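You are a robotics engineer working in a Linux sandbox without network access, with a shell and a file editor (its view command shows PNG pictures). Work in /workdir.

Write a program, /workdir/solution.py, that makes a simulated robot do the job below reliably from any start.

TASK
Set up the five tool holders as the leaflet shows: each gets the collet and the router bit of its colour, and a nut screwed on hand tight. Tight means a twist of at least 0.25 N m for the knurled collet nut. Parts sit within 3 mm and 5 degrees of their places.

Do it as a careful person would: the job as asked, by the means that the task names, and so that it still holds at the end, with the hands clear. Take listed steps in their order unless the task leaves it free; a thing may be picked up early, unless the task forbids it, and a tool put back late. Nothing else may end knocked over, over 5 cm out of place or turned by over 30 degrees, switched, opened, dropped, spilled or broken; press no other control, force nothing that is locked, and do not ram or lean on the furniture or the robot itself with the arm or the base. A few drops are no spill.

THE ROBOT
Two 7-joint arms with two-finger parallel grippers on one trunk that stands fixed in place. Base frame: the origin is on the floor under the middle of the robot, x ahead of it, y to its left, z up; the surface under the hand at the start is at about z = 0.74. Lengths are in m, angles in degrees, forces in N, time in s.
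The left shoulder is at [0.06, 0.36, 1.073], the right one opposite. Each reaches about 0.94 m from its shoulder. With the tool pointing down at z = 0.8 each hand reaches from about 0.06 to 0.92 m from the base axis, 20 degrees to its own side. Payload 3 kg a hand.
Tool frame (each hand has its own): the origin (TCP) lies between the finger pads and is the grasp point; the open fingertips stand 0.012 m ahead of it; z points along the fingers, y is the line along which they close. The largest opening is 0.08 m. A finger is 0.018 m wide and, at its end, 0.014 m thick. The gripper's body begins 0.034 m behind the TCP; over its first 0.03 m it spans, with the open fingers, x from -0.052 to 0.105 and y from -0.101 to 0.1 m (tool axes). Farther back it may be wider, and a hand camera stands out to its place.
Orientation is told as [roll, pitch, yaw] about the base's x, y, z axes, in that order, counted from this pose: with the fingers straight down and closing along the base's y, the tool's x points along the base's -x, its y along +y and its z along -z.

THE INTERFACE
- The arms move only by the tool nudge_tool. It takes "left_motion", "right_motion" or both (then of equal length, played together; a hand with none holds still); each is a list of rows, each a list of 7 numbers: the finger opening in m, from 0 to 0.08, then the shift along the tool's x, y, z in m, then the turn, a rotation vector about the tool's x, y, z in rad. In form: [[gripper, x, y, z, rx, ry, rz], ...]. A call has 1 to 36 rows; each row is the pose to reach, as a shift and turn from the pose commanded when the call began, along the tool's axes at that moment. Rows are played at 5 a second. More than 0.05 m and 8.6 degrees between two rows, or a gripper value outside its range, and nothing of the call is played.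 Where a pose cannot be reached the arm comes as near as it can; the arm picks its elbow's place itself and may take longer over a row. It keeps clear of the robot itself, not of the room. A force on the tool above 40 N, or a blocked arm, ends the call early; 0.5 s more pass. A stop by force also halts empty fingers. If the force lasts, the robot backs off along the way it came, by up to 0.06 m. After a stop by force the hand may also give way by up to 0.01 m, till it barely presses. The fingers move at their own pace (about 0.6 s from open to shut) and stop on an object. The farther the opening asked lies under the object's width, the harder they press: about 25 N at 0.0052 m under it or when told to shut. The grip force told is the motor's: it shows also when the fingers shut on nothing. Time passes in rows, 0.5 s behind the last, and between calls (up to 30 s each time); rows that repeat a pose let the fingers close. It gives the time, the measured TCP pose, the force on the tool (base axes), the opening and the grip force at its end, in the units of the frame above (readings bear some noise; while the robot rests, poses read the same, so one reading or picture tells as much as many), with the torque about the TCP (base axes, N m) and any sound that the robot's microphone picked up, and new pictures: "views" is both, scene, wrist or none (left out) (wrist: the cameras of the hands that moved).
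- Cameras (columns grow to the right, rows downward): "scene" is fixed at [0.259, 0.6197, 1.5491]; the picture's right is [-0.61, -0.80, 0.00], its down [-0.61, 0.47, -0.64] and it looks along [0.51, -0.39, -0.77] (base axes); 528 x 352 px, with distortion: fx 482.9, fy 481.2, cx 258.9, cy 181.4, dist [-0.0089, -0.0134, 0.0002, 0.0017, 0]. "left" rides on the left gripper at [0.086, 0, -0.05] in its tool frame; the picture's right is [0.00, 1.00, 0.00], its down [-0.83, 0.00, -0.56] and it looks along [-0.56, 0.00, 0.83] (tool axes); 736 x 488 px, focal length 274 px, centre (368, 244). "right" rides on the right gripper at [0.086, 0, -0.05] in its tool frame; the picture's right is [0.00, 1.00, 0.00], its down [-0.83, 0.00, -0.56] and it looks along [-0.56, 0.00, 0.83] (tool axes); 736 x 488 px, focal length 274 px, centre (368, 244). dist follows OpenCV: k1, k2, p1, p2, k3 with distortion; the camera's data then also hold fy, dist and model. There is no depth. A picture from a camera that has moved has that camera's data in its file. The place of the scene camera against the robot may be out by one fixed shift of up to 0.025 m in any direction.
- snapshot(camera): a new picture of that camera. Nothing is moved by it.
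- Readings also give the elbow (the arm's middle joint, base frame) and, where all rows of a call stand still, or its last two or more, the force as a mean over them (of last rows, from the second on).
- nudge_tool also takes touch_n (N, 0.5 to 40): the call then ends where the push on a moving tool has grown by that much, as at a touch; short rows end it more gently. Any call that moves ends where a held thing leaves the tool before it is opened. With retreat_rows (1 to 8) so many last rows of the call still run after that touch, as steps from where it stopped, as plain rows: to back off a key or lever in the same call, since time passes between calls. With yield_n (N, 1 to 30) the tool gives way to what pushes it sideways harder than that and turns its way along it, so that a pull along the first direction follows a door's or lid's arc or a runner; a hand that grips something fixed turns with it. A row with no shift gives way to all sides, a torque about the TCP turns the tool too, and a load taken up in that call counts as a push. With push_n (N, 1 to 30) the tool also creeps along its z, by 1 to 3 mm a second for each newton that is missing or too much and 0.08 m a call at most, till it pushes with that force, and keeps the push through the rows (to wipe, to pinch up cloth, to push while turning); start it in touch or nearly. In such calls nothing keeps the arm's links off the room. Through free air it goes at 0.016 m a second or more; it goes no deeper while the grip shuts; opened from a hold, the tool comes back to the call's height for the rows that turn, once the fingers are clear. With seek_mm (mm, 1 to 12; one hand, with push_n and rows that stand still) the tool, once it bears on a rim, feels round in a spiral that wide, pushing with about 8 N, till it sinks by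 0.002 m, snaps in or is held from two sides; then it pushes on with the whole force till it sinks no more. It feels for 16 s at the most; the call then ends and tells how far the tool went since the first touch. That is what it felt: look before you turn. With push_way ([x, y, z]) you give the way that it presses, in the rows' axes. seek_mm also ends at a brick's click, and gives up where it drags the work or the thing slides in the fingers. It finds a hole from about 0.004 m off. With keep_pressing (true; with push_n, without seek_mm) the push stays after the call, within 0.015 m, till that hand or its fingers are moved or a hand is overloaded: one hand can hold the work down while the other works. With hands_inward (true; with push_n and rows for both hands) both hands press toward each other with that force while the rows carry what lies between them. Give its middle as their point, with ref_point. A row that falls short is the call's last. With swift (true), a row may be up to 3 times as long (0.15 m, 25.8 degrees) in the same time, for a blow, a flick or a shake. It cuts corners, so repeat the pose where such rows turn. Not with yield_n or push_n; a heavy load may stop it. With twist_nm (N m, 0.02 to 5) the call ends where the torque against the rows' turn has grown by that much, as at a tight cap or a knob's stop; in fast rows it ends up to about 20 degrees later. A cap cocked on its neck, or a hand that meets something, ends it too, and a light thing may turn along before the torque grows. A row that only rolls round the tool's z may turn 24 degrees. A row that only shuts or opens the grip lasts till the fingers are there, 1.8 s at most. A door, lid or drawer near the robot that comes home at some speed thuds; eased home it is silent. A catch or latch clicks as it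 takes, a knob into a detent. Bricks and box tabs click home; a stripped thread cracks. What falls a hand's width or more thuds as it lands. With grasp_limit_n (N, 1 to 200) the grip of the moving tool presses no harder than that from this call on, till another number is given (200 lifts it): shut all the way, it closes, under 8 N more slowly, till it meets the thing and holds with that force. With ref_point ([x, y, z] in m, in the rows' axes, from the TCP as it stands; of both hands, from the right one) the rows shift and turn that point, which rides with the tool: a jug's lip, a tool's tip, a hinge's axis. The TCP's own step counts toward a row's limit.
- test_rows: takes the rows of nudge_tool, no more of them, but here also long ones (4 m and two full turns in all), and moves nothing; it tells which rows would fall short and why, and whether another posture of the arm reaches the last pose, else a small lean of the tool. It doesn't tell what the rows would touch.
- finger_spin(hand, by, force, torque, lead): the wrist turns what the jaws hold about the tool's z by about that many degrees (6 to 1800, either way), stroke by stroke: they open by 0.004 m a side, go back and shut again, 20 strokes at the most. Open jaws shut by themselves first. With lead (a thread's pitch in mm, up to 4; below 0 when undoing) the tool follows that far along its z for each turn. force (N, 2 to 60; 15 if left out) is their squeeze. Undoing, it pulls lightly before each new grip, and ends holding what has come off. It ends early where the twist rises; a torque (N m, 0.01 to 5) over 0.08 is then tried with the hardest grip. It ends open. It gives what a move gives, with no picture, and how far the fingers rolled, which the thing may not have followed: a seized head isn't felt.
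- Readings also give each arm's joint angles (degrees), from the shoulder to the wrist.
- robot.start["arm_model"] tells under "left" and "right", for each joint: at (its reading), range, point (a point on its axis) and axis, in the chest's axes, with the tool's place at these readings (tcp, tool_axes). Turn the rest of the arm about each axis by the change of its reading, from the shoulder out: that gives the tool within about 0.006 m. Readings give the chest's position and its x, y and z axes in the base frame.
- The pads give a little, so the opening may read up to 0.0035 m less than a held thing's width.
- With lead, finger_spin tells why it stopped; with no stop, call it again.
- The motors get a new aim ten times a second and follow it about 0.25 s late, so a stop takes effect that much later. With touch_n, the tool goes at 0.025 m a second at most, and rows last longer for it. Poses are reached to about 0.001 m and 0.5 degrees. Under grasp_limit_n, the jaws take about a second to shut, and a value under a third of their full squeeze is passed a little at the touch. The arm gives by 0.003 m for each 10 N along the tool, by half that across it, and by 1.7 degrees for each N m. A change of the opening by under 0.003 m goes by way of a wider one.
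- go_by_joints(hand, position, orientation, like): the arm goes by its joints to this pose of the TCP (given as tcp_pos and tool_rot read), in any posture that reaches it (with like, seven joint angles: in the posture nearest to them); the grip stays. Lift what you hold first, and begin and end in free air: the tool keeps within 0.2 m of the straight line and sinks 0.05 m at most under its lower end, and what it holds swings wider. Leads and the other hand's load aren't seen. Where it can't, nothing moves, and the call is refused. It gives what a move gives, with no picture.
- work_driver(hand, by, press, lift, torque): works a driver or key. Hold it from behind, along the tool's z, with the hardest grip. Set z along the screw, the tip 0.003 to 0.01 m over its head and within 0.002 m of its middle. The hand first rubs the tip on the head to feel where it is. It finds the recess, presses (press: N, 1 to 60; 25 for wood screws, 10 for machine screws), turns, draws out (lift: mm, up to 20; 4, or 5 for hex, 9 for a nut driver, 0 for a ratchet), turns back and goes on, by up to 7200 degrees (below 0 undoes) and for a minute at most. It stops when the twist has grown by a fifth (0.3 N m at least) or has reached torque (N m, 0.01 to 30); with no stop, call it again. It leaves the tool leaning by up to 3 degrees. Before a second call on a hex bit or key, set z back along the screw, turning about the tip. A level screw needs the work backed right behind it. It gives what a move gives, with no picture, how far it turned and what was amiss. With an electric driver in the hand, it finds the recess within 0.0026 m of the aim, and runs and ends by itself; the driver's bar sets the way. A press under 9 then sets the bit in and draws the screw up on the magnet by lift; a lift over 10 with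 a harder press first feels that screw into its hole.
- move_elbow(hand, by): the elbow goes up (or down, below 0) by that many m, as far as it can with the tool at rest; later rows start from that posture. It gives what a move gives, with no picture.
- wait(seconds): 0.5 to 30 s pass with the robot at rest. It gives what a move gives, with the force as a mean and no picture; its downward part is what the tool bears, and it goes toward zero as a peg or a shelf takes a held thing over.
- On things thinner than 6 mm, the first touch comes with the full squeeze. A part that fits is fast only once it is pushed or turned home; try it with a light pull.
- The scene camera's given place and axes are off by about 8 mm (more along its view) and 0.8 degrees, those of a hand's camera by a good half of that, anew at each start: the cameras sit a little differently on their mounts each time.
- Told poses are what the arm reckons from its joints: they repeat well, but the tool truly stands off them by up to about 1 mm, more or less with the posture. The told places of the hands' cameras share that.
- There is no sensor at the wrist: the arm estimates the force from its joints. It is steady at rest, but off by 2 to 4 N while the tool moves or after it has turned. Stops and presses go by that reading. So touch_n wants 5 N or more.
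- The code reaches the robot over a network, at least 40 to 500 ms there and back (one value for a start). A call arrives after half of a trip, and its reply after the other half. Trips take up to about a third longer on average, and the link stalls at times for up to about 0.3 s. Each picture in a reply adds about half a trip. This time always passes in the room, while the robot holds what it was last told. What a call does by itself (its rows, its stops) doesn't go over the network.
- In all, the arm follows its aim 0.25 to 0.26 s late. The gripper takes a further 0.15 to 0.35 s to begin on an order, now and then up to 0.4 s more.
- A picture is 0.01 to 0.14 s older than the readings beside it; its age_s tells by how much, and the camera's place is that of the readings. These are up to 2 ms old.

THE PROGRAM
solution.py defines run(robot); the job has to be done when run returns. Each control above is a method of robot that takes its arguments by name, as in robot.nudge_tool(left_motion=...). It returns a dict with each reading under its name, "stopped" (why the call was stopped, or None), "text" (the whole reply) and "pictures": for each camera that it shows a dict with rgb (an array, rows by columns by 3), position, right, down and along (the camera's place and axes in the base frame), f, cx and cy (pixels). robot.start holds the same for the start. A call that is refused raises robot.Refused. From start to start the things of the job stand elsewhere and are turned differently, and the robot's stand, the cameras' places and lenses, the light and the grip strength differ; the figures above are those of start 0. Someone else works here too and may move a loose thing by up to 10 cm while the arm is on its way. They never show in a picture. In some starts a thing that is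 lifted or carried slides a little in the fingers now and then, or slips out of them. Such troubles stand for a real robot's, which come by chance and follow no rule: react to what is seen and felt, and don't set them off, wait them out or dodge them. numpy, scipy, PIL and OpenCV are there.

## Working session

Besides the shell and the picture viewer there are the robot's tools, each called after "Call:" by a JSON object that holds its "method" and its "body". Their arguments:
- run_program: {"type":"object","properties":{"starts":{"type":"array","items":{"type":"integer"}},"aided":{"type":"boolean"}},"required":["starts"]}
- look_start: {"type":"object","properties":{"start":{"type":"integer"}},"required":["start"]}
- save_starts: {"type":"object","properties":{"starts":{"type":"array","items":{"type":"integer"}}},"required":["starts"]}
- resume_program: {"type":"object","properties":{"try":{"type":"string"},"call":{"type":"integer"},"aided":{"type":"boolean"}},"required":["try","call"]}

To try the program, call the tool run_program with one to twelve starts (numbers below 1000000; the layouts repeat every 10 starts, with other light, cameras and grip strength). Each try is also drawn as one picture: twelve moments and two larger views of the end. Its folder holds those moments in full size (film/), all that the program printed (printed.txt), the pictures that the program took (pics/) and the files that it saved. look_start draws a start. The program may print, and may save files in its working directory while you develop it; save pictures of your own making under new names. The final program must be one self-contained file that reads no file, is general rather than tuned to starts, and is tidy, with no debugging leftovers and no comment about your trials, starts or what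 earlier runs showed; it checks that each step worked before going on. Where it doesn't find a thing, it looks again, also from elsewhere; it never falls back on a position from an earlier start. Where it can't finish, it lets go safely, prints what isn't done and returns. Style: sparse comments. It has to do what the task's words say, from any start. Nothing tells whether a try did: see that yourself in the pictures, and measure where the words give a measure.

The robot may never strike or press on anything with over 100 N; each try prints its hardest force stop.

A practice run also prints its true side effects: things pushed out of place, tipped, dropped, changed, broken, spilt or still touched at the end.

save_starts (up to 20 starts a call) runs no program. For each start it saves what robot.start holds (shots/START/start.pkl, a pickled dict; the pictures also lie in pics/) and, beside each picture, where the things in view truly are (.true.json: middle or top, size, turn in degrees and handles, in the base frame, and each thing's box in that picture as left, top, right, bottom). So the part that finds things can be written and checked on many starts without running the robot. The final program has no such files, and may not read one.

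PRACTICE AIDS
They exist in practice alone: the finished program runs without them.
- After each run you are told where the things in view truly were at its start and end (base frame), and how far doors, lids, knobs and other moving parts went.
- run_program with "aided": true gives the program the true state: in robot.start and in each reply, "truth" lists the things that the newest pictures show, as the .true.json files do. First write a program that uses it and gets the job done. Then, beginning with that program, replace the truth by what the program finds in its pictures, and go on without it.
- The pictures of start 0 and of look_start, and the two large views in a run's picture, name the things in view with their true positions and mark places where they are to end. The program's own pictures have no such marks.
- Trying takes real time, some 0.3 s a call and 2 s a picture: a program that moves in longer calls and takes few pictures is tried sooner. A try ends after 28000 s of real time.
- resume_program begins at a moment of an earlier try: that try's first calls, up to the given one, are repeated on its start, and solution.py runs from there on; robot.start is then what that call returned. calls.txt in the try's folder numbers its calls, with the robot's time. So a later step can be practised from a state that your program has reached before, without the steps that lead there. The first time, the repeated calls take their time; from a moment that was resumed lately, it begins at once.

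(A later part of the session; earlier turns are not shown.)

```bash
cd /workdir; cat src/a_head.py src/b_things.py src/c_view.py
```

```text
"""Sets up five tool holders: a collet, then a router bit, then a nut for each."""
from collections import namedtuple
from contextlib import suppress
from copy import copy
from functools import cached_property, lru_cache
from itertools import combinations, product

import cv2
import numpy as np
from scipy import ndimage
from scipy.optimize import least_squares, linear_sum_assignment, minimize
from scipy.spatial.transform import Rotation

TABLE = 0.74
X, Y, UP = np.eye(3)
Pose = namedtuple('Pose', 'p R')


class Trouble(Exception):
    """A step did not work out."""


# Geometry

def unit(v):
    return v / ((v @ v) ** 0.5 + 1e-12)


def cross(a, b):
    return np.array([a[1] * b[2] - a[2] * b[1], a[2] * b[0] - a[0] * b[2], a[0] * b[1] - a[1] * b[0]])


def turn(vector):
    return cv2.Rodrigues(np.array(vector, float))[0]


def about(axis, degrees):
    return turn(np.radians(degrees) * axis)


def angle(a, b):
    return np.degrees(np.arccos(np.clip(a @ b, -1, 1)))


def swing(a, b):
    """Rotation vector of the shortest turn from direction a to direction b."""
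    return unit(cross(a, b)) * np.radians(angle(a, b))


def basis(axis):
    """Frame with z along the axis and a level y."""
    y = unit(cross(axis, X if abs(axis[2]) > 0.999 else UP))
    return np.array([cross(y, axis), y, axis]).T


def hand_frame(yaw=0.0, lean=(0, 0, 0)):
    return turn(lean) @ about(UP, yaw) @ np.diag([-1.0, 1.0, -1.0])


def shifted(pose, by):
    return Pose(pose.p + by, pose.R)


class Box:
    kind, holder = 'box', None

    def __init__(self, centre, half, R=np.eye(3), colour=None):
        self.centre, self.half, self.R = np.array(centre, float), np.array(half, float), R
        self.size, self.colour = np.linalg.norm(half), colour

    def distance(self, points):
        q = abs(self.R.T @ (points - self.centre).T) - self.half[:, None]
        return np.sqrt((np.maximum(q, 0) ** 2).sum(0)) + np.minimum(q.max(0), 0)

    def surface(self, spacing=1.0):
        counts = (2 * self.half / spacing).astype(int) + 2
        grid = np.array(list(product(*(np.linspace(-1, 1, n) for n in counts))))
        return self.centre + (grid[abs(grid).max(1) == 1] * self.half) @ self.R.T


def hand_boxes(opening):
    """The fingers, then the body, the camera and the flange, in the tool frame."""
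    y = opening / 2
    spans = [[(-.009, .009), (s * y, s * (y + thick)), z] for s in (1, -1)
             for thick, z in ((.014, (-.004, .012)), (.02, (-.018, -.004)), (.026, (-.034, -.018)))]
    spans += [[(-.018, .018), (-.101, .101), (-.05, -.034)], [(-.026, .026), (-.102, .102), (-.07, -.05)],
              [(-.032, .032), (-.104, .104), (-.105, -.07)], [(-.052, -.028), (-.016, .016), (-.082, -.042)],
              [(.078, .108), (-.016, .016), (-.08, -.046)], [(.03, .09), (-.014, .014), (-.102, -.072)],
              [(-.03, .03), (-.088, .088), (-.145, -.105)], [(-.044, .044), (-.04, .04), (-.165, -.105)]]
    return [Box(np.mean(s, 1), np.ptp(s, axis=1) / 2) for s in spans]


# The parts, as stacks of convex sections: (finish, [(height, radius), ...]) in mm

HUES = {'red': 3, 'yellow': 46, 'blue': 220, 'green': 122, 'orange': 22}
SHANKS = {'red': 4, 'yellow': 5, 'blue': 6, 'green': 7, 'orange': 8}
CUTTERS = {'red': [(10, 6), (45, 6)], 'yellow': [(11, 7), (39, 7), (43, 5), (45, 2)],
           'blue': [(14, 9.3), (27, 9.3), (45, 1)], 'green': [(11, 6.7), (45, 10)],
           'orange': [(11, 10), (45, 10)]}
RESTS = {'collet': (0, 82, 180), 'bit': (0, 88), 'nut': (0, 90, 180)}
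SEATS = {'collet': TABLE + 0.092, 'bit': TABLE + 0.117, 'nut': TABLE + 0.108}
PITCH, BAND, RIM = 0.082, TABLE + 0.071, TABLE + 0.099
SPINS = np.array([about(UP, a) for a in np.arange(0, 360, 5)])
CIRCLE = SPINS[::3] @ X


def sections_of(kind, colour):
    if kind == 'nut':
        return [('black', [(-13, 24.8), (3, 24.8), (8, 23.6), (13, 21)])]
    if kind == 'collet':
        return [('steel', [(-20, 11), (7, 15)]), (colour, [(7, 15.5), (17, 15.5), (20, 13)])]
    if kind == 'holder':
        return [('black', [(-25, 26), (-10, 26)]), (colour, [(-9, 20), (9, 20)]), ('steel', [(9, 20), (28, 20)])]
    cutter = CUTTERS[colour]
    return [('steel', [(-45, SHANKS[colour]), (cutter[0][0], SHANKS[colour])]), (colour, cutter)]


class Part:
    """A solid of revolution; its axis points to the end that belongs on top."""

    def __init__(self, kind, colour, centre, axis=UP):
        self.kind, self.colour, self.centre, self.axis = kind, colour, np.array(centre, float), axis
        self.sections = [(finish, np.array(rings) / 1000) for finish, rings in sections_of(kind, colour)]
        self.profile = np.vstack([rings for _, rings in self.sections])
        self.bottom, self.top = self.profile[[0, -1], 0]
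        self.radius = self.profile[:, 1].max()
        self.size = np.linalg.norm(self.profile, axis=1).max()
        self.head = dict(self.sections)[colour][[0, -1], 0].mean()
        self.shape = np.vstack([r * CIRCLE + h * UP for h, r in self.profile])
        bore = SHANKS.get(colour, 0) + 1
        self.bores = np.array({'nut': (20, 11.6), 'collet': (bore, bore)}.get(kind, (0, 0))) / 1000
        self.holder = self if kind == 'holder' else None

    def __str__(self):
        return f'{self.colour} {self.kind}'

    def at(self, height):
        return self.centre + height * self.axis

    def posed(self, centre, axis):
        twin = copy(self)
        twin.centre, twin.axis = centre, axis
        return twin

    def points(self):
        return self.centre + self.shape @ basis(self.axis).T

    def lowest(self):
        return self.points()[:, 2].min()

    def tilt(self):
        return angle(self.axis, UP)

    def is_like(self, other):
        return np.linalg.norm(self.centre - other.centre) < 0.005 and angle(self.axis, other.axis) < 10

    def resting(self, tilt):
        """The part as it would rest at that tilt: on the table, or a bit upright in its block."""
        axis = about(unit(np.cross(UP, self.axis + 1e-6 * X)), tilt) @ UP
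        twin = self.posed(self.at(self.head) - self.head * axis, axis)
        floor = TABLE + 0.008 * (self.kind == 'bit' and tilt == 0)
        return twin.posed(twin.centre + (floor - twin.lowest()) * UP, axis)

    def distance(self, points):
        d = points - self.centre
        h = d @ self.axis
        side = np.sqrt(np.maximum((d * d) @ np.ones(3) - h * h, 0)) - np.interp(h, *self.profile.T)
        end = np.maximum(h - self.top, self.bottom - h)
        return np.hypot(np.maximum(side, 0), np.maximum(end, 0)) + np.minimum(np.maximum(side, end), 0)


def seat_of(kind, holder):
    seat = Part(kind, 'black' if kind == 'nut' else holder.colour, np.r_[holder.centre[:2], SEATS[kind]])
    seat.holder = holder
    return seat


def distance_to(solids, points, far=0.03):
    """Distance of each point to the nearest solid, capped at far."""
    flat = points.reshape(-1, 3)
    x, y = flat[:, 0].copy(), flat[:, 1].copy()
    nearest = np.full(len(flat), far)
    for solid in solids:
        reach = solid.size + far
        near = np.flatnonzero((abs(x - solid.centre[0]) < reach) & (abs(y - solid.centre[1]) < reach))
        if len(near):
            nearest[near] = np.minimum(nearest[near], solid.distance(flat[near]))
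    return nearest.reshape(points.shape[:-1])

# Pictures

FINISHES = [*HUES, 'black', 'wood', 'paper', 'mat']
CAMERA = np.array([0.0862, 0, -0.0503])
PAD_EDGES = [([.0088, .043, .0098], [.0088, .048, .0098]), ([.0088, .0493, .007], [.0088, .0493, -.003])]


def ramp(value, zero, one):
    return np.clip((value - zero) / (one - zero), 0, 1)


def sample(image, pixels, border=0, mode=cv2.INTER_LINEAR):
    return cv2.remap(image, np.clip(pixels, -9, 9999).astype(np.float32), None, mode, borderValue=border)


def likeness(rgb, finish):
    """How much each pixel looks like a finish, for colours scaled to the mat's brightness."""
    hue, sat, value = cv2.split(cv2.cvtColor(rgb, cv2.COLOR_RGB2HSV))
    green = (rgb[..., 1] - (rgb[..., 0] + rgb[..., 2]) / 2) / (value + 0.05)
    off = abs((hue - HUES.get(finish, 35) + 180) % 360 - 180)
    vivid = sat * np.maximum(1, value / 1.5)  # glare pales a colour but leaves its chroma
    if finish == 'green':
        return ramp(off, 40, 25) * ramp(vivid, .27, .43) * ramp(value, .25, .45)
    if finish == 'blue':
        return ramp(off, 40, 20) * ramp(vivid, .3, .52) * ramp(value, .2, .4)
    if finish == 'red':
        return ramp(abs((hue + 185) % 360 - 180), 21, 16) * ramp(vivid, .3, .55) * ramp(value, .2, .4)
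    if finish in HUES:
        floor = .38 + .14 * ramp(abs(hue - 35), 9, 5) - .14 * ramp(abs(hue - 35), 6, 10) * ramp(value, 1.6, 2.4)
        return ramp(off, 14, 9) * ramp(sat, floor, floor + .2) * ramp(value, .25, .5)
    if finish == 'wood':
        return ramp(off, 12, 8) * ramp(sat, .18, .28) * ramp(sat, .72, .6)
    if finish == 'mat':
        return ramp(green, .04, .1) * ramp(sat, .45, .33) * ramp(value, .3, .45)
    grey = ramp(green, .1, .04) * ramp(sat, .38, .24)
    if finish == 'black':
        return np.maximum(ramp(value, .58, .34) * ramp(sat * value, .25, .15), grey * ramp(value, 1.2, .85))
    if finish == 'paper':
        return grey * ramp(value, 1.0, 1.4)
    return grey * ramp(value, .3, .6)


class View:
    """A hand camera's picture with the pose it was taken from."""

    def __init__(self, picture, pose, opening):
        self.picture, self.pose, self.opening = picture, pose, opening
        self.rgb, self.f = picture['rgb'], picture['f']
        self.middle = np.array([picture['cx'], picture['cy']]) - 0.5
        self.white = np.ones(3)
        self.place(np.zeros(6))

    def place(self, mount):
        axes = np.column_stack([self.picture[k] for k in ('right', 'down', 'along')])
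        self.origin = self.pose.p + self.pose.R @ (CAMERA + mount[:3])
        self.axes = axes @ turn(mount[3:])

    def project(self, points):
        q = (points - self.origin) @ self.axes
        return q[..., :2] / np.maximum(q[..., 2:], 1e-3) * self.f + self.middle

    def project_tool(self, points):
        return self.project(self.pose.p + points @ self.pose.R.T)

    def rays(self, pixels):
        return np.c_[(pixels - self.middle) / self.f, np.ones(len(pixels))] @ self.axes.T

    def unhidden(self, margin=5):
        """Mask of the pixels that the hand itself does not cover."""
        mask = np.ones(self.rgb.shape[:2], np.uint8)
        for box in hand_boxes(self.opening)[:7]:
            corners = np.clip(self.project_tool(box.surface()), -3000, 3000)
            cv2.fillConvexPoly(mask, cv2.convexHull(corners.astype(np.int32)), 0)
        return cv2.erode(mask, np.ones((2 * margin + 1,) * 2))

    @cached_property
    def mask(self):
        return self.unhidden()

    def sees(self, points):
        return sample(self.mask, self.project(points).reshape(1, -1, 2))[0] > 0

    @cached_property
    def scale(self):
        """Factors that take out the colour cast and bring the mat to a brightness of 1."""
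        small = (self.rgb[::6, ::6] / self.white / 85).astype(np.float32)
        mat = small[likeness(small, 'mat') > 0.5, 1]
        return (1 / (self.white * 85 * (np.median(mat) if len(mat) > 200 else 1))).astype(np.float32)

    def colours(self, pixels):
        return sample(self.rgb, pixels) * self.scale

    @cached_property
    def labels(self):
        """Per pixel: 0 if hidden, 1 if nothing known, else 2 + the index of its finish."""
        rgb = cv2.GaussianBlur(self.rgb * self.scale, (0, 0), 0.6)
        labels = np.ones_like(self.mask)
        for i, finish in reversed(list(enumerate(FINISHES))):
            labels[likeness(rgb, finish) > 0.5] = 2 + i
        return labels * self.mask


def matched_features(views):
    sift = cv2.SIFT_create(2500, contrastThreshold=0.012, enable_precise_upscale=True)
    found = []
    for view in views:
        keys, codes = sift.detectAndCompute(cv2.cvtColor(view.rgb, cv2.COLOR_RGB2GRAY), view.unhidden(35))
        if len(keys) > 10:
            found.append((view, np.array([k.pt for k in keys]), np.sqrt(codes / (codes.sum(1)[:, None] + 1))))
    for (a, at_a, codes_a), (b, at_b, codes_b) in combinations(found, 2):
        pairs = [(m.queryIdx, m.trainIdx) for m, n in cv2.BFMatcher().knnMatch(codes_a, codes_b, k=2)
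                 if m.distance < 0.75 * n.distance]
        if len(pairs) >= 8:
            i, j = np.transpose(pairs)
            close = abs(epipolar_error(a, b, at_a[i], at_b[j])) < 15
            yield a, b, at_a[i][close], at_b[j][close]


def epipolar_error(a, b, pixels_a, pixels_b):
    rays_a, rays_b, baseline = a.rays(pixels_a), b.rays(pixels_b), b.origin - a.origin
    plane_a, plane_b = np.cross(baseline, rays_b), np.cross(baseline, rays_a)
    slope = np.c_[plane_a @ a.axes[:, :2], plane_b @ b.axes[:, :2]]
    return a.f * (rays_a * plane_a).sum(1) / np.linalg.norm(slope, axis=1)


def pad_marks(views):
    """Edges of the black finger pads, as (point on the tool, normal in the picture, offset along it)."""
    brightest = np.log(np.sort([v.rgb.max(2) for v in views], 0)[-4:].mean(0) + 5).astype(np.float32)
    steps = np.arange(-14, 14, 0.1)
    for side, (a, b) in product((1, -1), PAD_EDGES):
        edge = np.linspace(a, b, 15) * [1, side, 1]
        line = views[0].project_tool(edge)
        normal = unit((line[-1] - line[0])[::-1] * [1, -1])
        normal *= -np.sign(normal[1])
        profile = sample(brightest, line[:, None] + steps[:, None] * normal).mean(0)
        rise = np.gradient(cv2.GaussianBlur(profile[None], (0, 0), 8)[0])
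        yield edge[7], normal, line[7] @ normal + steps[rise.argmax()]


def calibrate(views):
    """The camera's true seat on the hand, from matches between views and from the pads; and its white."""
    pairs, marks = list(matched_features(views)), []
    spread = np.repeat([0.004, 0.008], 3)

    def errors(mount):
        for view in views:
            view.place(mount)
        pads = [np.mean([v.project_tool(p) for v in views], 0) @ n - offset for p, n, offset in marks]
        return np.concatenate([*(epipolar_error(*p) for p in pairs), np.repeat(pads, 12), 0.3 * mount / spread])

    mount = np.zeros(6)
    for stage in range(2):
        for width in (4, 1.5, 0.5):
            mount = least_squares(errors, mount, loss='cauchy', f_scale=width, x_scale=spread).x
        agreeing = (abs(errors(mount)) < 1).sum()
        marks = list(pad_marks(views))
    finger = np.array(list(product([.0105], [-.055, -.053, .053, .055], [-.018, -.016, -.014])))
    white = np.mean([sample(v.rgb, v.project_tool(finger)[None])[0] for v in views], (0, 1))
    return mount, white / white.mean(), agreeing
```

```bash
cd /workdir; cat src/d_find.py src/e_arm.py
```

```text
# Fitting a part's pose

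class Patch:
    """What one view shows around a point, redrawn as by a camera aimed at that point."""

    def __init__(self, view, point, part, solids, pixel):
        self.origin, self.axes = view.origin, basis(unit(point - view.origin))
        away = np.linalg.norm(point - view.origin)
        self.half = int((part.size + abs(part.head) + 0.014) / pixel)
        self.f, self.pixel, self.weight = away / pixel, pixel, 1 / away
        n = 2 * self.half + 1

        def rays(count):
            u, v = np.meshgrid(*[(np.arange(count) + 0.5) * n / count - 0.5 - self.half] * 2)
            return np.dstack([u / self.f, v / self.f, np.ones_like(u)]) @ self.axes.T

        pixels = view.project(self.origin + rays(n))
        along = self.origin + rays(32)[..., None, :] * (away - np.arange(-0.028, min(0.15, away), 0.006))[:, None]
        alike = [s for s in solids if s.colour == part.colour and (s.kind != 'holder' or point[2] < RIM - 0.005)]
        gaps = np.minimum(distance_to(solids, along[:, :, 6:], 0.008).min(-1),
                          distance_to(alike, along[:, :, :6], 0.008).min(-1))
        self.open = (cv2.resize(gaps, (n, n)) > 0.0015) & (sample(view.mask, pixels) > 0)
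        rgb = view.colours(pixels)
        self.own = likeness(rgb, part.colour) * self.open
        steel = cv2.morphologyEx(likeness(rgb, 'steel'), cv2.MORPH_TOPHAT, np.ones((int(0.028 / pixel),) * 2))
        self.gains = [(2 * self.own - 1 if finish == part.colour else 0.35 * steel - 0.1 - 0.3 * self.own)
                      * self.open for finish, _ in part.sections]
        smooth = cv2.GaussianBlur(np.log(rgb + 0.15), (0, 0), 1.0)
        dx, dy = (cv2.Sobel(smooth, -1, *order, scale=1 / 8) for order in ((1, 0), (0, 1)))
        strength = (dx * dx + dy * dy).mean(-1) + 0.04 ** 2
        self.edges = np.dstack([(dy * dy - dx * dx).mean(-1), -2 * (dx * dy).mean(-1)])
        self.edges *= (self.open * 2.5 / strength ** 0.8)[..., None].astype(np.float32)

    def project(self, points):
        q = (points - self.origin) @ self.axes
        return q[..., :2] / q[..., 2:] * self.f + self.half

    def draw(self, part, points):
        """Masks of the part's sections as this view would see them."""
        drawing = np.zeros(self.own.shape, np.uint8)
        pixels = np.rint(self.project(points) * 16).astype(np.int32)
        ends = np.cumsum([0] + [len(CIRCLE) * len(rings) for _, rings in part.sections])
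        order = range(len(part.sections))
        for i in order if (self.origin - part.at(part.head)) @ part.axis > 0 else reversed(order):
            cv2.fillConvexPoly(drawing, cv2.convexHull(pixels[ends[i]:ends[i + 1]]), i + 1, shift=4)
        return [(drawing == i + 1).view(np.uint8) for i in order]

    def lines(self, part, points):
        """Pieces of the part's outline and of the bore in its visible end, as pairs of pixels."""
        if part.kind == 'bit':
            side = unit(cross(part.axis, self.origin - part.centre))
            return self.project(np.array([[part.at(h) + s * r * side for h, r in part.profile[:2]] for s in (1, -1)]))
        loops = [cv2.convexHull(np.float32(self.project(points)))[:, 0]]
        for end, sign in ((0, -1), (-1, 1)):
            height = part.profile[end, 0]
            if sign * unit(self.origin - part.at(height)) @ part.axis > 0.25:
                circle = CIRCLE @ basis(part.axis).T
                loops.append(self.project(part.at(height) + part.bores[end] * circle))
        return np.concatenate([loop[np.arange(len(loop))[:, None] - (0, 1)] for loop in loops])

    def score(self, part, points):
        area = sum(cv2.mean(gain, mask)[0] * cv2.countNonZero(mask)
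                   for gain, mask in zip(self.gains, self.draw(part, points)))
        lines = self.lines(part, points)
        way = lines[:, 1] - lines[:, 0]
        along = np.linspace(0, 1, 41 if part.kind == 'bit' else 11)[1::2, None]
        found = sample(self.edges, lines[:, :1] + along * way[:, None]).mean(1)
        dx, dy = way.T
        length = ((found[:, 0] * (dx * dx - dy * dy) + found[:, 1] * 2 * dx * dy) / (np.hypot(dx, dy) + 1e-6)).sum()
        return 1e4 * self.pixel * (area * self.pixel * (0.4 if part.kind == 'nut' else 1) + 0.002 * length)


class Fit:
    """Compares poses of a part with what several views show near a point."""

    def __init__(self, part, point, views, solids, pixel=0.0006):
        self.patches = [Patch(view, point, part, solids, pixel) for view in views]
        self.weights = np.array([p.weight for p in self.patches]) / sum(p.weight for p in self.patches)

    def score(self, part):
        points = part.points()
        sunk = max(0, TABLE - points[:, 2].min() - 0.002)
        return self.weights @ [patch.score(part, points) for patch in self.patches] - sunk / 0.004

    def quality(self, part):
        """Share of the part's outline that has its colour, less the share of a rim around it that has."""
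        points, k = part.points(), [finish for finish, _ in part.sections].index(part.colour)
        sums = np.zeros((2, 2))
        for patch in self.patches:
            inside = patch.draw(part, points)[k]
            rim = cv2.dilate(inside, np.ones((15, 15))) - cv2.dilate(inside, np.ones((5, 5)))
            sums += [[(patch.own * m).sum(), (patch.open * m).sum() + 40] for m in (inside, rim)]
        return sums[0, 0] / sums[0, 1] - sums[1, 0] / sums[1, 1]

    def refine(self, part, freedom, step=0.002, rounds=300):
        """Best pose nearby; freedom names which of x, y, z, t(ilt) and h(eading) may change."""
        head, sideways = part.at(part.head), basis(part.axis)[:, :2]
        free = np.eye(5)[['xyzth'.index(name) for name in freedom]] * step

        def pose(x):
            x = np.clip(x @ free, -0.012, 0.012)
            axis = unit(part.axis + sideways @ x[3:] * 50)
            return part.posed(head + x[:3] - part.head * axis, axis)

        simplex = np.vstack([np.zeros(len(free)), np.eye(len(free)) - 0.3])
        return pose(minimize(lambda x: -self.score(pose(x)), simplex[0], method='Nelder-Mead',
                             options=dict(initial_simplex=simplex, xatol=0.04, fatol=1, maxfev=rounds)).x)


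def in_sight(point, origin, solids):
    way = unit(origin - point)
    return way[2] > 0.5 and distance_to(solids, point + np.arange(0.01, 0.15, 0.006)[:, None] * way).min() > 0


def best_views(views, point, count, solids=()):
    """Near, steep and clear views of a point, from directions that differ."""
    usable = [v for v in views if v.sees(point + 0.012 * CIRCLE[::6]).all() and in_sight(point, v.origin, solids)]
    chosen = []

    def cost(view):
        way = view.origin - point
        apart = min([angle(unit(way), unit(c.origin - point)) for c in chosen] + [40])
        return np.linalg.norm(way) / unit(way)[2] ** 0.5 * (2 - apart / 40)

    while usable and len(chosen) < count:
        chosen.append(min(usable, key=cost))
        usable.remove(chosen[-1])
    return chosen


def directions(step):
    for tilt in range(0, 181, step):
        for heading in np.linspace(0, 360, int(360 / step * np.sin(np.radians(tilt))) + 1, endpoint=False):
            yield about(UP, heading) @ about(Y, tilt) @ UP


def fit_part(part, point, views, solids):
    """Pose of a part whose coloured section is near a point, however it lies; with its score and quality."""
    fit, rough = Fit(part, point, views, solids), Fit(part, point, views, solids, pixel=0.0014)
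    upright = rough.refine(part.posed(point - part.head * UP, UP), 'xyz', 0.003, 60)
    head = (point + upright.at(part.head)) / 2 if rough.score(upright) > 0 else point.copy()
    head[2] = max(head[2], TABLE + 0.008)
    starts = []
    for guess in sorted((part.posed(head - part.head * a, a) for a in directions(18)), key=rough.score)[::-1]:
        if len(starts) < 2 and all(abs(guess.axis @ s.axis) < 0.75 for s in starts):
            starts.append(rough.refine(guess, 'xyzth', 0.003, 90))
    best = max(starts, key=rough.score)
    flipped = rough.refine(best.posed(best.at(2 * part.head), -best.axis), 'xyzth', 0.003, 90)
    options = [(1.0, fit.refine(max(best, flipped, key=rough.score), 'xyzth', rounds=200)),
               (1.06, fit.refine(upright, 'xyz'))]
    for pose, tilt in product((upright, best, flipped), RESTS[part.kind]):
        rest = pose.resting(tilt)
        if np.linalg.norm(rest.at(part.head) - pose.at(part.head)) < 0.007 and (
                angle(rest.axis, pose.axis) < 20 or pose is upright and tilt == 180):
            options.append((1.15, fit.refine(rest, 'xyh' if tilt % 180 else 'xy')))
    best = max(options, key=lambda option: option[0] * fit.score(option[1]))[1]
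    return best, fit.score(best), fit.quality(best)


# Finding things

class Votes:
    """For a grid of points over the table, the share of views in which each has each finish."""
    STEP = 0.004

    def __init__(self, views, low=(0.44, -0.7), high=(1.04, 0.9)):
        self.low = np.r_[low[:2], TABLE]
        self.shape = (*np.rint((high[:2] - self.low[:2]) / self.STEP).astype(int), 40)
        self.level = level = self.point(np.moveaxis(np.indices((*self.shape[:2], 1)), 0, -1)[:, :, 0])
        counts = np.zeros((len(FINISHES) + 1, *self.shape), np.uint16)
        for view in views:
            away = np.linalg.norm(view.origin - level, axis=-1)
            weight = (ramp((view.origin[2] - TABLE) / away, 0.4, 0.8) * 7 / away).astype(np.uint8)
            lens = np.array([[view.f, 0, view.middle[0]], [0, view.f, view.middle[1]], UP]) @ view.axes.T
            labels = np.dstack([cv2.warpPerspective(
                view.labels, lens @ np.c_[self.STEP * Y, self.STEP * X, self.point((0, 0, k)) - view.origin],
                self.shape[1::-1], flags=cv2.INTER_NEAREST | cv2.WARP_INVERSE_MAP) for k in range(self.shape[2])])
            for i, count in enumerate(counts):
                count += (labels == i + 1) * weight[..., None]
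        self.share = dict(zip(FINISHES, counts[1:] / np.maximum(counts.sum(0), 40).astype(np.float32)))

    def point(self, index):
        return self.low + self.STEP * np.asarray(index)

    def layer(self, finish, height):
        return self.share[finish][..., round((height - TABLE) / self.STEP)]

    def peaks(self, finish, solids):
        """Places on the table or near a known solid where views agree on a finish, the clearest first."""
        share = self.share[finish].copy()
        where = np.argwhere(share > 0.15)
        if len(where):
            gaps = distance_to(solids, self.point(where), 0.075)
            share[tuple(where[(gaps < 0.004) | (gaps > 0.07) & (where[:, 2] > 13)].T)] = 0
        width, apart, least = ((9, 9, 5), 9, 0.55) if finish == 'black' else (3, 11, 0.25)
        share = ndimage.uniform_filter(share ** 2, width, mode='constant')
        share = ndimage.gaussian_filter(share, 0.8, mode='constant') ** 0.5
        tops = np.argwhere((share == ndimage.maximum_filter(share, apart)) & (share > least))
        return [self.point(t) for t in sorted(tops, key=lambda t: -share[tuple(t)])]


def find_mat(votes):
    """Outline of the table."""
    _, regions, stats, _ = cv2.connectedComponentsWithStats(np.uint8(votes.layer('mat', TABLE) > 0.6))
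    if len(stats) < 2:
        raise Trouble('the table is not in sight')
    cells = np.argwhere(regions == 1 + stats[1:, cv2.CC_STAT_AREA].argmax())
    middle, sides, heading = cv2.minAreaRect(np.float32(cells))
    return Box(votes.point((*middle, 0)), np.r_[votes.STEP * np.array(sides) / 2, 1], about(UP, heading))


def rings_in(image, radius, width):
    """How well each pixel is the middle of a bright ring."""
    reach = int(radius + 6 * width)
    off = np.hypot(*np.mgrid[-reach:reach + 1, -reach:reach + 1]) - radius
    narrow, wide = np.exp(-(off / width) ** 2), np.exp(-(off / width / 2.2) ** 2)
    return cv2.filter2D(image, -1, narrow / narrow.sum() - wide / wide.sum())


def find_rim(point, views):
    grid = point + np.moveaxis(np.mgrid[-70:71, -70:71, :1], 0, -1)[:, :, 0] * 0.0005
    grey = np.mean([np.log(v.colours(v.project(grid)).mean(-1) + 0.3) for v in views], 0)
    near = np.linalg.norm(grid - point, axis=-1) < 0.007
    return grid[near][rings_in(grey, 36, 3.2)[near].argmax()]


def find_rack(votes, views, table):
    """The five holders, told by their coloured bands, and the boxes of the rack under them."""
    rims = {}
    for colour in HUES:
        point = votes.level[table][rings_in(votes.layer(colour, BAND).clip(0, 0.4), 4.6, 1.3)[table].argmax()]
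        point = np.r_[point[:2], RIM]
        rims[colour] = find_rim(point, best_views(views, point, 10) or views)
    colours = sorted(rims, key=lambda c: rims[c][1])
    steps, centres = np.arange(-2, 3)[:, None] * PITCH, np.array([rims[c] for c in colours])
    middle, along = centres.mean(0), unit((steps * centres).sum(0) * [1, 1, 0])
    if abs(centres - middle - steps * along).max() > 0.004:
        raise Trouble('the five holders are not in sight')
    R, foot = np.c_[np.cross(along, UP), along, UP], np.r_[middle[:2], TABLE]
    labels = [Box(foot + R @ (-.031, s, .027), (.002, .036, .013), R, c) for c, s in zip(colours, steps[:, 0])]
    return ([Part('holder', c, np.r_[middle[:2], BAND] + s * along) for c, s in zip(colours, steps)],
            [Box(foot, (.033, .209, .046), R), Box(foot, (.036, .225, .005), R), *labels])


def regions_of(votes, mask, least):
    count, regions, stats, _ = cv2.connectedComponentsWithStats(np.uint8(mask))
    return [regions == i for i in range(1, count) if stats[i, cv2.CC_STAT_AREA] * votes.STEP ** 2 > least]


def find_blocks(votes, table):
    """Boxes around the wooden things; each ends at the height where views begin to see past it."""
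    wood = (votes.share['wood'] > 0.25) & (votes.share['mat'] < 0.12)
    wood = ndimage.binary_opening(ndimage.binary_closing(wood, np.ones((5, 5, 1))), np.ones((3, 3, 1)))
    for region in regions_of(votes, wood[..., 3] & table, 0.001):
        top = np.flatnonzero(wood[region].mean(0) > 0.85).max()
        cells = np.argwhere(ndimage.binary_dilation(region, iterations=3))
        face = ndimage.grey_closing(votes.share['wood'][..., top], 7)[tuple(cells.T)]
        face -= 0.72 * np.percentile(face, 80)

        def box(x):
            return Box(votes.point((*x[:2], 0)), votes.STEP * np.r_[x[2:4] / 2, top + 0.5], about(UP, x[4]))

        start = np.hstack(cv2.minAreaRect(np.float32(np.argwhere(region))))
        yield box(minimize(lambda x: face @ np.tanh(box(x).distance(votes.level[tuple(cells.T)]) / 0.002), start,
                           method='Nelder-Mead', options=dict(initial_simplex=start - np.eye(6, 5), xatol=0.1)).x)


def find_leaflets(votes, free):
    """Boxes that lean back from the lower edge of each standing leaflet."""
    paper = ndimage.binary_closing(free & (votes.layer('paper', TABLE) > 0.4), np.ones((3, 3)))
    for region in regions_of(votes, ndimage.binary_opening(paper, np.ones((5, 5))), 0.003):
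        columns = np.flatnonzero(region.any(0))
        edge = np.float32(np.c_[region.argmax(0)[columns], columns])
        dx, dy, x, y = cv2.fitLine(edge, cv2.DIST_L1, 0, 0.01, 0.01).ravel()
        along = np.array([dx, dy, 0]) * np.sign(dy)
        span = (edge - (x, y)) @ along[:2] * votes.STEP
        R = about(along, 33) @ np.c_[np.cross(along, UP), along, UP]
        half = np.array([0.06, np.ptp(span) / 2 + 0.004, 0.17])
        yield Box(votes.point((x, y, 0)) + R @ [half[0] - 0.002, (span.min() + span.max()) / 2, half[2]], half, R)



class World:
    """What is known of the table and the things on it."""

    def __init__(self, views):
        votes = Votes(views)
        self.mat = find_mat(votes)
        self.table = distance_to([self.mat], votes.level) < -0.01
        self.holders, self.rack = find_rack(votes, views, self.table)
        self.others, self.parts = [], []
        self.update(views, votes)

    def solids(self, but=None):
        return [*self.holders, *self.rack, *self.others, *(p for p in self.parts if p is not but)]

    def missing(self, colour):
        kinds = [p.kind for p in self.parts if p.colour == colour]
        return ['nut'] * (len(kinds) < 5) if colour == 'black' else [k for k in ('collet', 'bit') if k not in kinds]

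    def fitted(self, kind, holder):
        return next((p for p in self.parts if p.kind == kind and p.holder is holder), None)

    def shows(self, part, views):
        """Whether the part is still where it was; the place of a loose one is brought up to date."""
        views = best_views(views, part.at(part.head), 4, self.rack)
        if not views:
            return False
        fit = Fit(part, part.at(part.head), views, self.solids(part))
        found = fit.refine(part, 'xy')
        shift, ray = found.centre - part.centre, unit(views[0].origin - part.at(part.head))
        shift -= (shift @ ray) * ray
        if fit.quality(found) < 0.4 or np.linalg.norm(shift) > 0.004:
            return False
        if part.kind == 'nut' and fit.score(found) < fit.score(found.posed(found.centre, -found.axis)):
            return False
        if not part.holder:
            part.centre = part.centre + shift * [0.5, 0.5, 0]
        return True

    def refit(self, part, views):
        self.parts.remove(part)
        found, _, quality = fit_part(part, part.at(part.head), views, self.solids())
        if quality < 0.42:
            raise Trouble(f'the {part} is not where it was thought to be')
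        part.centre, part.axis = found.centre, found.axis
        self.add(part)

    def add(self, part):
        """Takes note of a part, and of whether it sits in its place."""
        part.holder = None
        for holder in self.holders:
            seat = seat_of(part.kind, holder)
            if part.is_like(seat) and self.next_for(holder) in (part.kind, None):
                part.centre, part.axis, part.holder = seat.centre, seat.axis, holder
        self.parts.append(part)

    def next_for(self, holder):
        return next((kind for kind in SEATS if not self.fitted(kind, holder)), None)

    def update(self, views, votes):
        behind = self.table & (distance_to(self.rack, votes.level, 0.05) > 0.04)
        self.others = [*find_blocks(votes, self.table), *find_leaflets(votes, behind)]
        self.parts = [p for p in self.parts if p.holder or p.tilt() < 1 and self.shows(p, views)]
        self.search(views, votes)

    def search(self, views, votes):
        """Adds those of the missing parts that the views show."""
        for colour in ('black', *HUES):
            tried = [np.zeros(3)]
            while self.missing(colour) and len(tried) < 12:
                point = next((p for p in votes.peaks(colour, self.solids()) if distance_to([self.mat], p) < 0.02
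                              and np.linalg.norm(p - tried, axis=1).min() > 0.015), None)
                if point is None:
                    break
                tried.append(point)
                chosen = best_views(views, point, 4, self.solids())
                if len(chosen) > 1:
                    part, _, quality = max((fit_part(Part(kind, colour, point), point, chosen, self.solids())
                                            for kind in self.missing(colour)), key=lambda found: found[1])
                    if quality > (0.5 if colour == 'black' else 0.42) and self.bears(part):
                        self.add(part)

    def bears(self, part):
        """Whether a part can be where it seems to be: it neither floats nor is sunk in the rack."""
        points = part.points()
        gap = min(part.lowest() - TABLE, distance_to(self.solids(part), (points + points[::-1, None]) / 2).min())
        return gap < 0.012 and distance_to(self.rack, part.at(part.head)) > 0.003


# The arms

OPEN = 0.08
BODY_GAP, FINGER_GAP = 0.004, 0.0012
WRIST = np.vstack([Box((.022, 0, -.22), (.066, .046, .06)).surface(0.014),
                   *(np.array([.088, y, -.21]) + 0.053 * CIRCLE[:, [0, 2, 1]] for y in np.arange(-.13, .05, .014))])


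@lru_cache(None)
def hand_cloud(opening, spacing=0.005):
    """Points on the hand, and the gap that each has to keep."""
    clouds = [box.surface(spacing * (1 if i < 6 else 1.7)) for i, box in enumerate(hand_boxes(opening))]
    return np.vstack(clouds), np.repeat([FINGER_GAP] * 6 + [BODY_GAP] * 8, [len(c) for c in clouds])


class Arm:
    def __init__(self, robot, name):
        self.robot, self.name, self.side = robot, name, 1 if name == 'left' else -1
        self.shoulder = robot.start['chest position'] + np.array([0.06, 0.36 * self.side, 0])
        self.home = Pose(np.array([0.48, 0.52 * self.side, TABLE + 0.3]), hand_frame())
        self.mount, self.white, self.grip, self.held_width = np.zeros(6), np.ones(3), OPEN, 0
        self.read(robot.start)

    def read(self, reply):
        def value(key):
            return np.array(reply[f'{self.name}_{key}'], float)

        R = Rotation.from_euler('xyz', value('tool_rot'), degrees=True).as_matrix() @ hand_frame()
        self.pose, self.width = Pose(value('tcp_pos'), R), float(value('width'))
        self.force, self.torque = value('force'), value('wrist_torque')
        return reply

    def bearing(self, point):
        way = point - self.shoulder
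        return np.degrees(np.arctan2(way[..., 1], way[..., 0]))

    def twist(self, pose):
        """About where the last joint stands; like overreach and effort, this also takes many poses at once."""
        R = pose.R
        yaw = np.degrees(np.arctan2(-R[..., 1, 0] - R[..., 0, 1], R[..., 1, 1] - R[..., 0, 0]))
        return ((yaw - self.bearing(pose.p)) * self.side + 225) % 360 - 225

    def overreach(self, pose):
        """How much too far from the shoulder the wrist would be."""
        z = pose.R[..., 2]
        way = pose.p - 0.2104 * z - self.shoulder
        along = (way * z).sum(-1)
        return np.hypot(along, np.sqrt(abs((way * way).sum(-1) - along ** 2)) - 0.088) - 0.715

    def effort(self, pose):
        over, twist, tilt = self.overreach(pose), self.twist(pose), np.arccos(np.clip(-pose.R[..., 2, 2], -1, 1))
        possible = (over < 0) & (-195 < twist) & (twist < 105) & (tilt < np.radians(72))
        return np.where(possible, abs(twist) / 250 + tilt ** 2 + ramp(over, -0.025, 0), np.inf)

    def split(self, pose):
        """A pose as place, lean and yaw."""
        return np.r_[pose.p, swing(-UP, pose.R[:, 2]), self.bearing(pose.p) + self.side * self.twist(pose)]

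    def wrist(self, pose):
        """Points on the wrist, for an elbow that stands upright."""
        z = pose.R[:, 2]
        way = pose.p - 0.2104 * z - self.shoulder
        bend = np.degrees(np.arccos(min(1, 1 + self.overreach(pose) / 0.72)))
        y = unit(cross(about(unit(cross(UP, way)), 12 + 0.9 * bend) @ way, z))
        return pose.p + WRIST @ [cross(y, z), self.side * y, z]

    def within_reach(self, pose):
        while self.overreach(pose) > 0:
            pose = shifted(pose, 0.003 * unit((self.shoulder - pose.p) * [1, 1, 0]))
        return pose

    def between(self, a, b, step=0.04, degrees=7.5):
        u, v = self.split(a), self.split(b)
        d = v - u
        count = max(np.linalg.norm(d[:3]) / step, (np.degrees(np.linalg.norm(d[3:6])) + abs(d[6])) / degrees)
        return [Pose(w[:3], hand_frame(w[6], w[3:6])) for w in np.linspace(u, v, int(count) + 2)[1:]]

    def rows(self, poses):
        p, R = self.pose
        rows, turned = [], np.zeros(3)
        for pose in poses:
            short = Rotation.from_matrix(R.T @ pose.R).as_rotvec()
            turned = min((short, short - 2 * np.pi * unit(short)), key=lambda v: np.linalg.norm(v - turned))
            rows.append(np.r_[self.grip, (pose.p - p) @ R, turned].tolist())
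        return {f'{self.name}_motion': rows}

    def reaches(self, pose):
        above = self.within_reach(shifted(pose, 0.06 * UP))
        reply = self.robot.test_rows(**self.rows(self.between(self.pose, above, 0.1, 20) + [pose]))
        return 'short' not in reply['text']

    def play(self, poses, **options):
        """Goes through the poses; tells why the arm stopped early, if it did."""
        for i in range(0, len(poses), 22):
            stopped = self.read(self.robot.nudge_tool(**self.rows(poses[i:i + 22]), **options))['stopped']
            if self.held_width and self.width < self.held_width / 2:
                self.held_width = 0
                raise Trouble('the part slipped out of the fingers')
            if stopped:
                return stopped

    def move(self, *poses, step=0.04):
        """A move through free air."""
        stopped = self.play([q for a, b in zip((self.pose, *poses), poses) for q in self.between(a, b, step)])
        if stopped or np.linalg.norm(self.pose.p - poses[-1].p) > 0.01:
            raise Trouble(stopped or f'the {self.name} arm fell short')

    def feel(self, pose, force=7, step=0.004):
        """A slow move that ends at a touch; tells whether there was one."""
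        return bool(self.play(self.between(self.pose, pose, step), touch_n=force))

    def stay(self, rows=1, **options):
        return self.read(self.robot.nudge_tool(**{f'{self.name}_motion': [[self.grip] + [0] * 6] * rows}, **options))

        self.grip, self.held_width = opening, 0
        self.stay(2)

    def look(self):
        view = View(self.stay(views='wrist')['pictures'][self.name], self.pose, self.width)
        view.place(self.mount)
        view.white = self.white
        return view

    def travel(self, goal, solids, load=np.zeros((0, 3)), vias=()):
        """Goes up, across and down to the goal, or as near above it as keeps hand and load clear."""
        points = np.vstack([hand_cloud(round(max(self.width, self.grip), 2), 0.008)[0], load])
        corners = np.array([self.pose.p, *vias, goal.p])[:, :2]
        lengths = np.r_[0, np.cumsum(np.linalg.norm(np.diff(corners, axis=0), axis=1) + 1e-6)]
        turning = [self.pose] + self.between(self.pose, Pose(self.pose.p + lengths[-1] * UP, self.pose.R), 0.015)
        count = max(len(turning), len(self.between(self.pose, goal, 1.0, 6)) + 1)
        poses = []
        for w, way in zip(np.linspace(self.split(self.pose), self.split(goal), count),
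                          np.linspace(0, lengths[-1], count)):
            z = min(self.pose.p[2], goal.p[2]) if len(load) and 0 < way < lengths[-1] else w[2]
            pose = Pose(np.r_[[np.interp(way, lengths, c) for c in corners.T], z], hand_frame(w[6], w[3:6]))
            poses.append(self.lifted(pose, points, solids))
        heights = ndimage.maximum_filter1d([pose.p[2] for pose in poses], 3)
        heights = np.minimum(np.maximum.accumulate(heights), np.maximum.accumulate(heights[::-1])[::-1])
        route = [self.within_reach(shifted(pose, (z - pose.p[2]) * UP)) for pose, z in zip(poses, heights)]
        self.move(route[0], *route, route[-1], poses[-1], step=0.025)

    def lifted(self, pose, points, solids):
        while True:
            pose = self.within_reach(pose)
            cloud = np.vstack([pose.p + points @ pose.R.T, self.wrist(pose)])
            missing = max(TABLE + 0.03 - cloud[:, 2].min(), 0.015 - distance_to(solids, cloud, 0.015).min())
            if missing < 0.001 or pose.p[2] > TABLE + 0.35:
                return pose
            pose = shifted(pose, max(missing, 0.006) * UP)

    def park(self, solids):
        self.travel(self.home, solids)
        with suppress(self.robot.Refused):
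            self.read(self.robot.go_by_joints(hand=self.name, position=self.home.p.tolist(), orientation=[0, 0, 0],
                                              like=[-21, -5, 0, 130, 0, 55, -21]))
```

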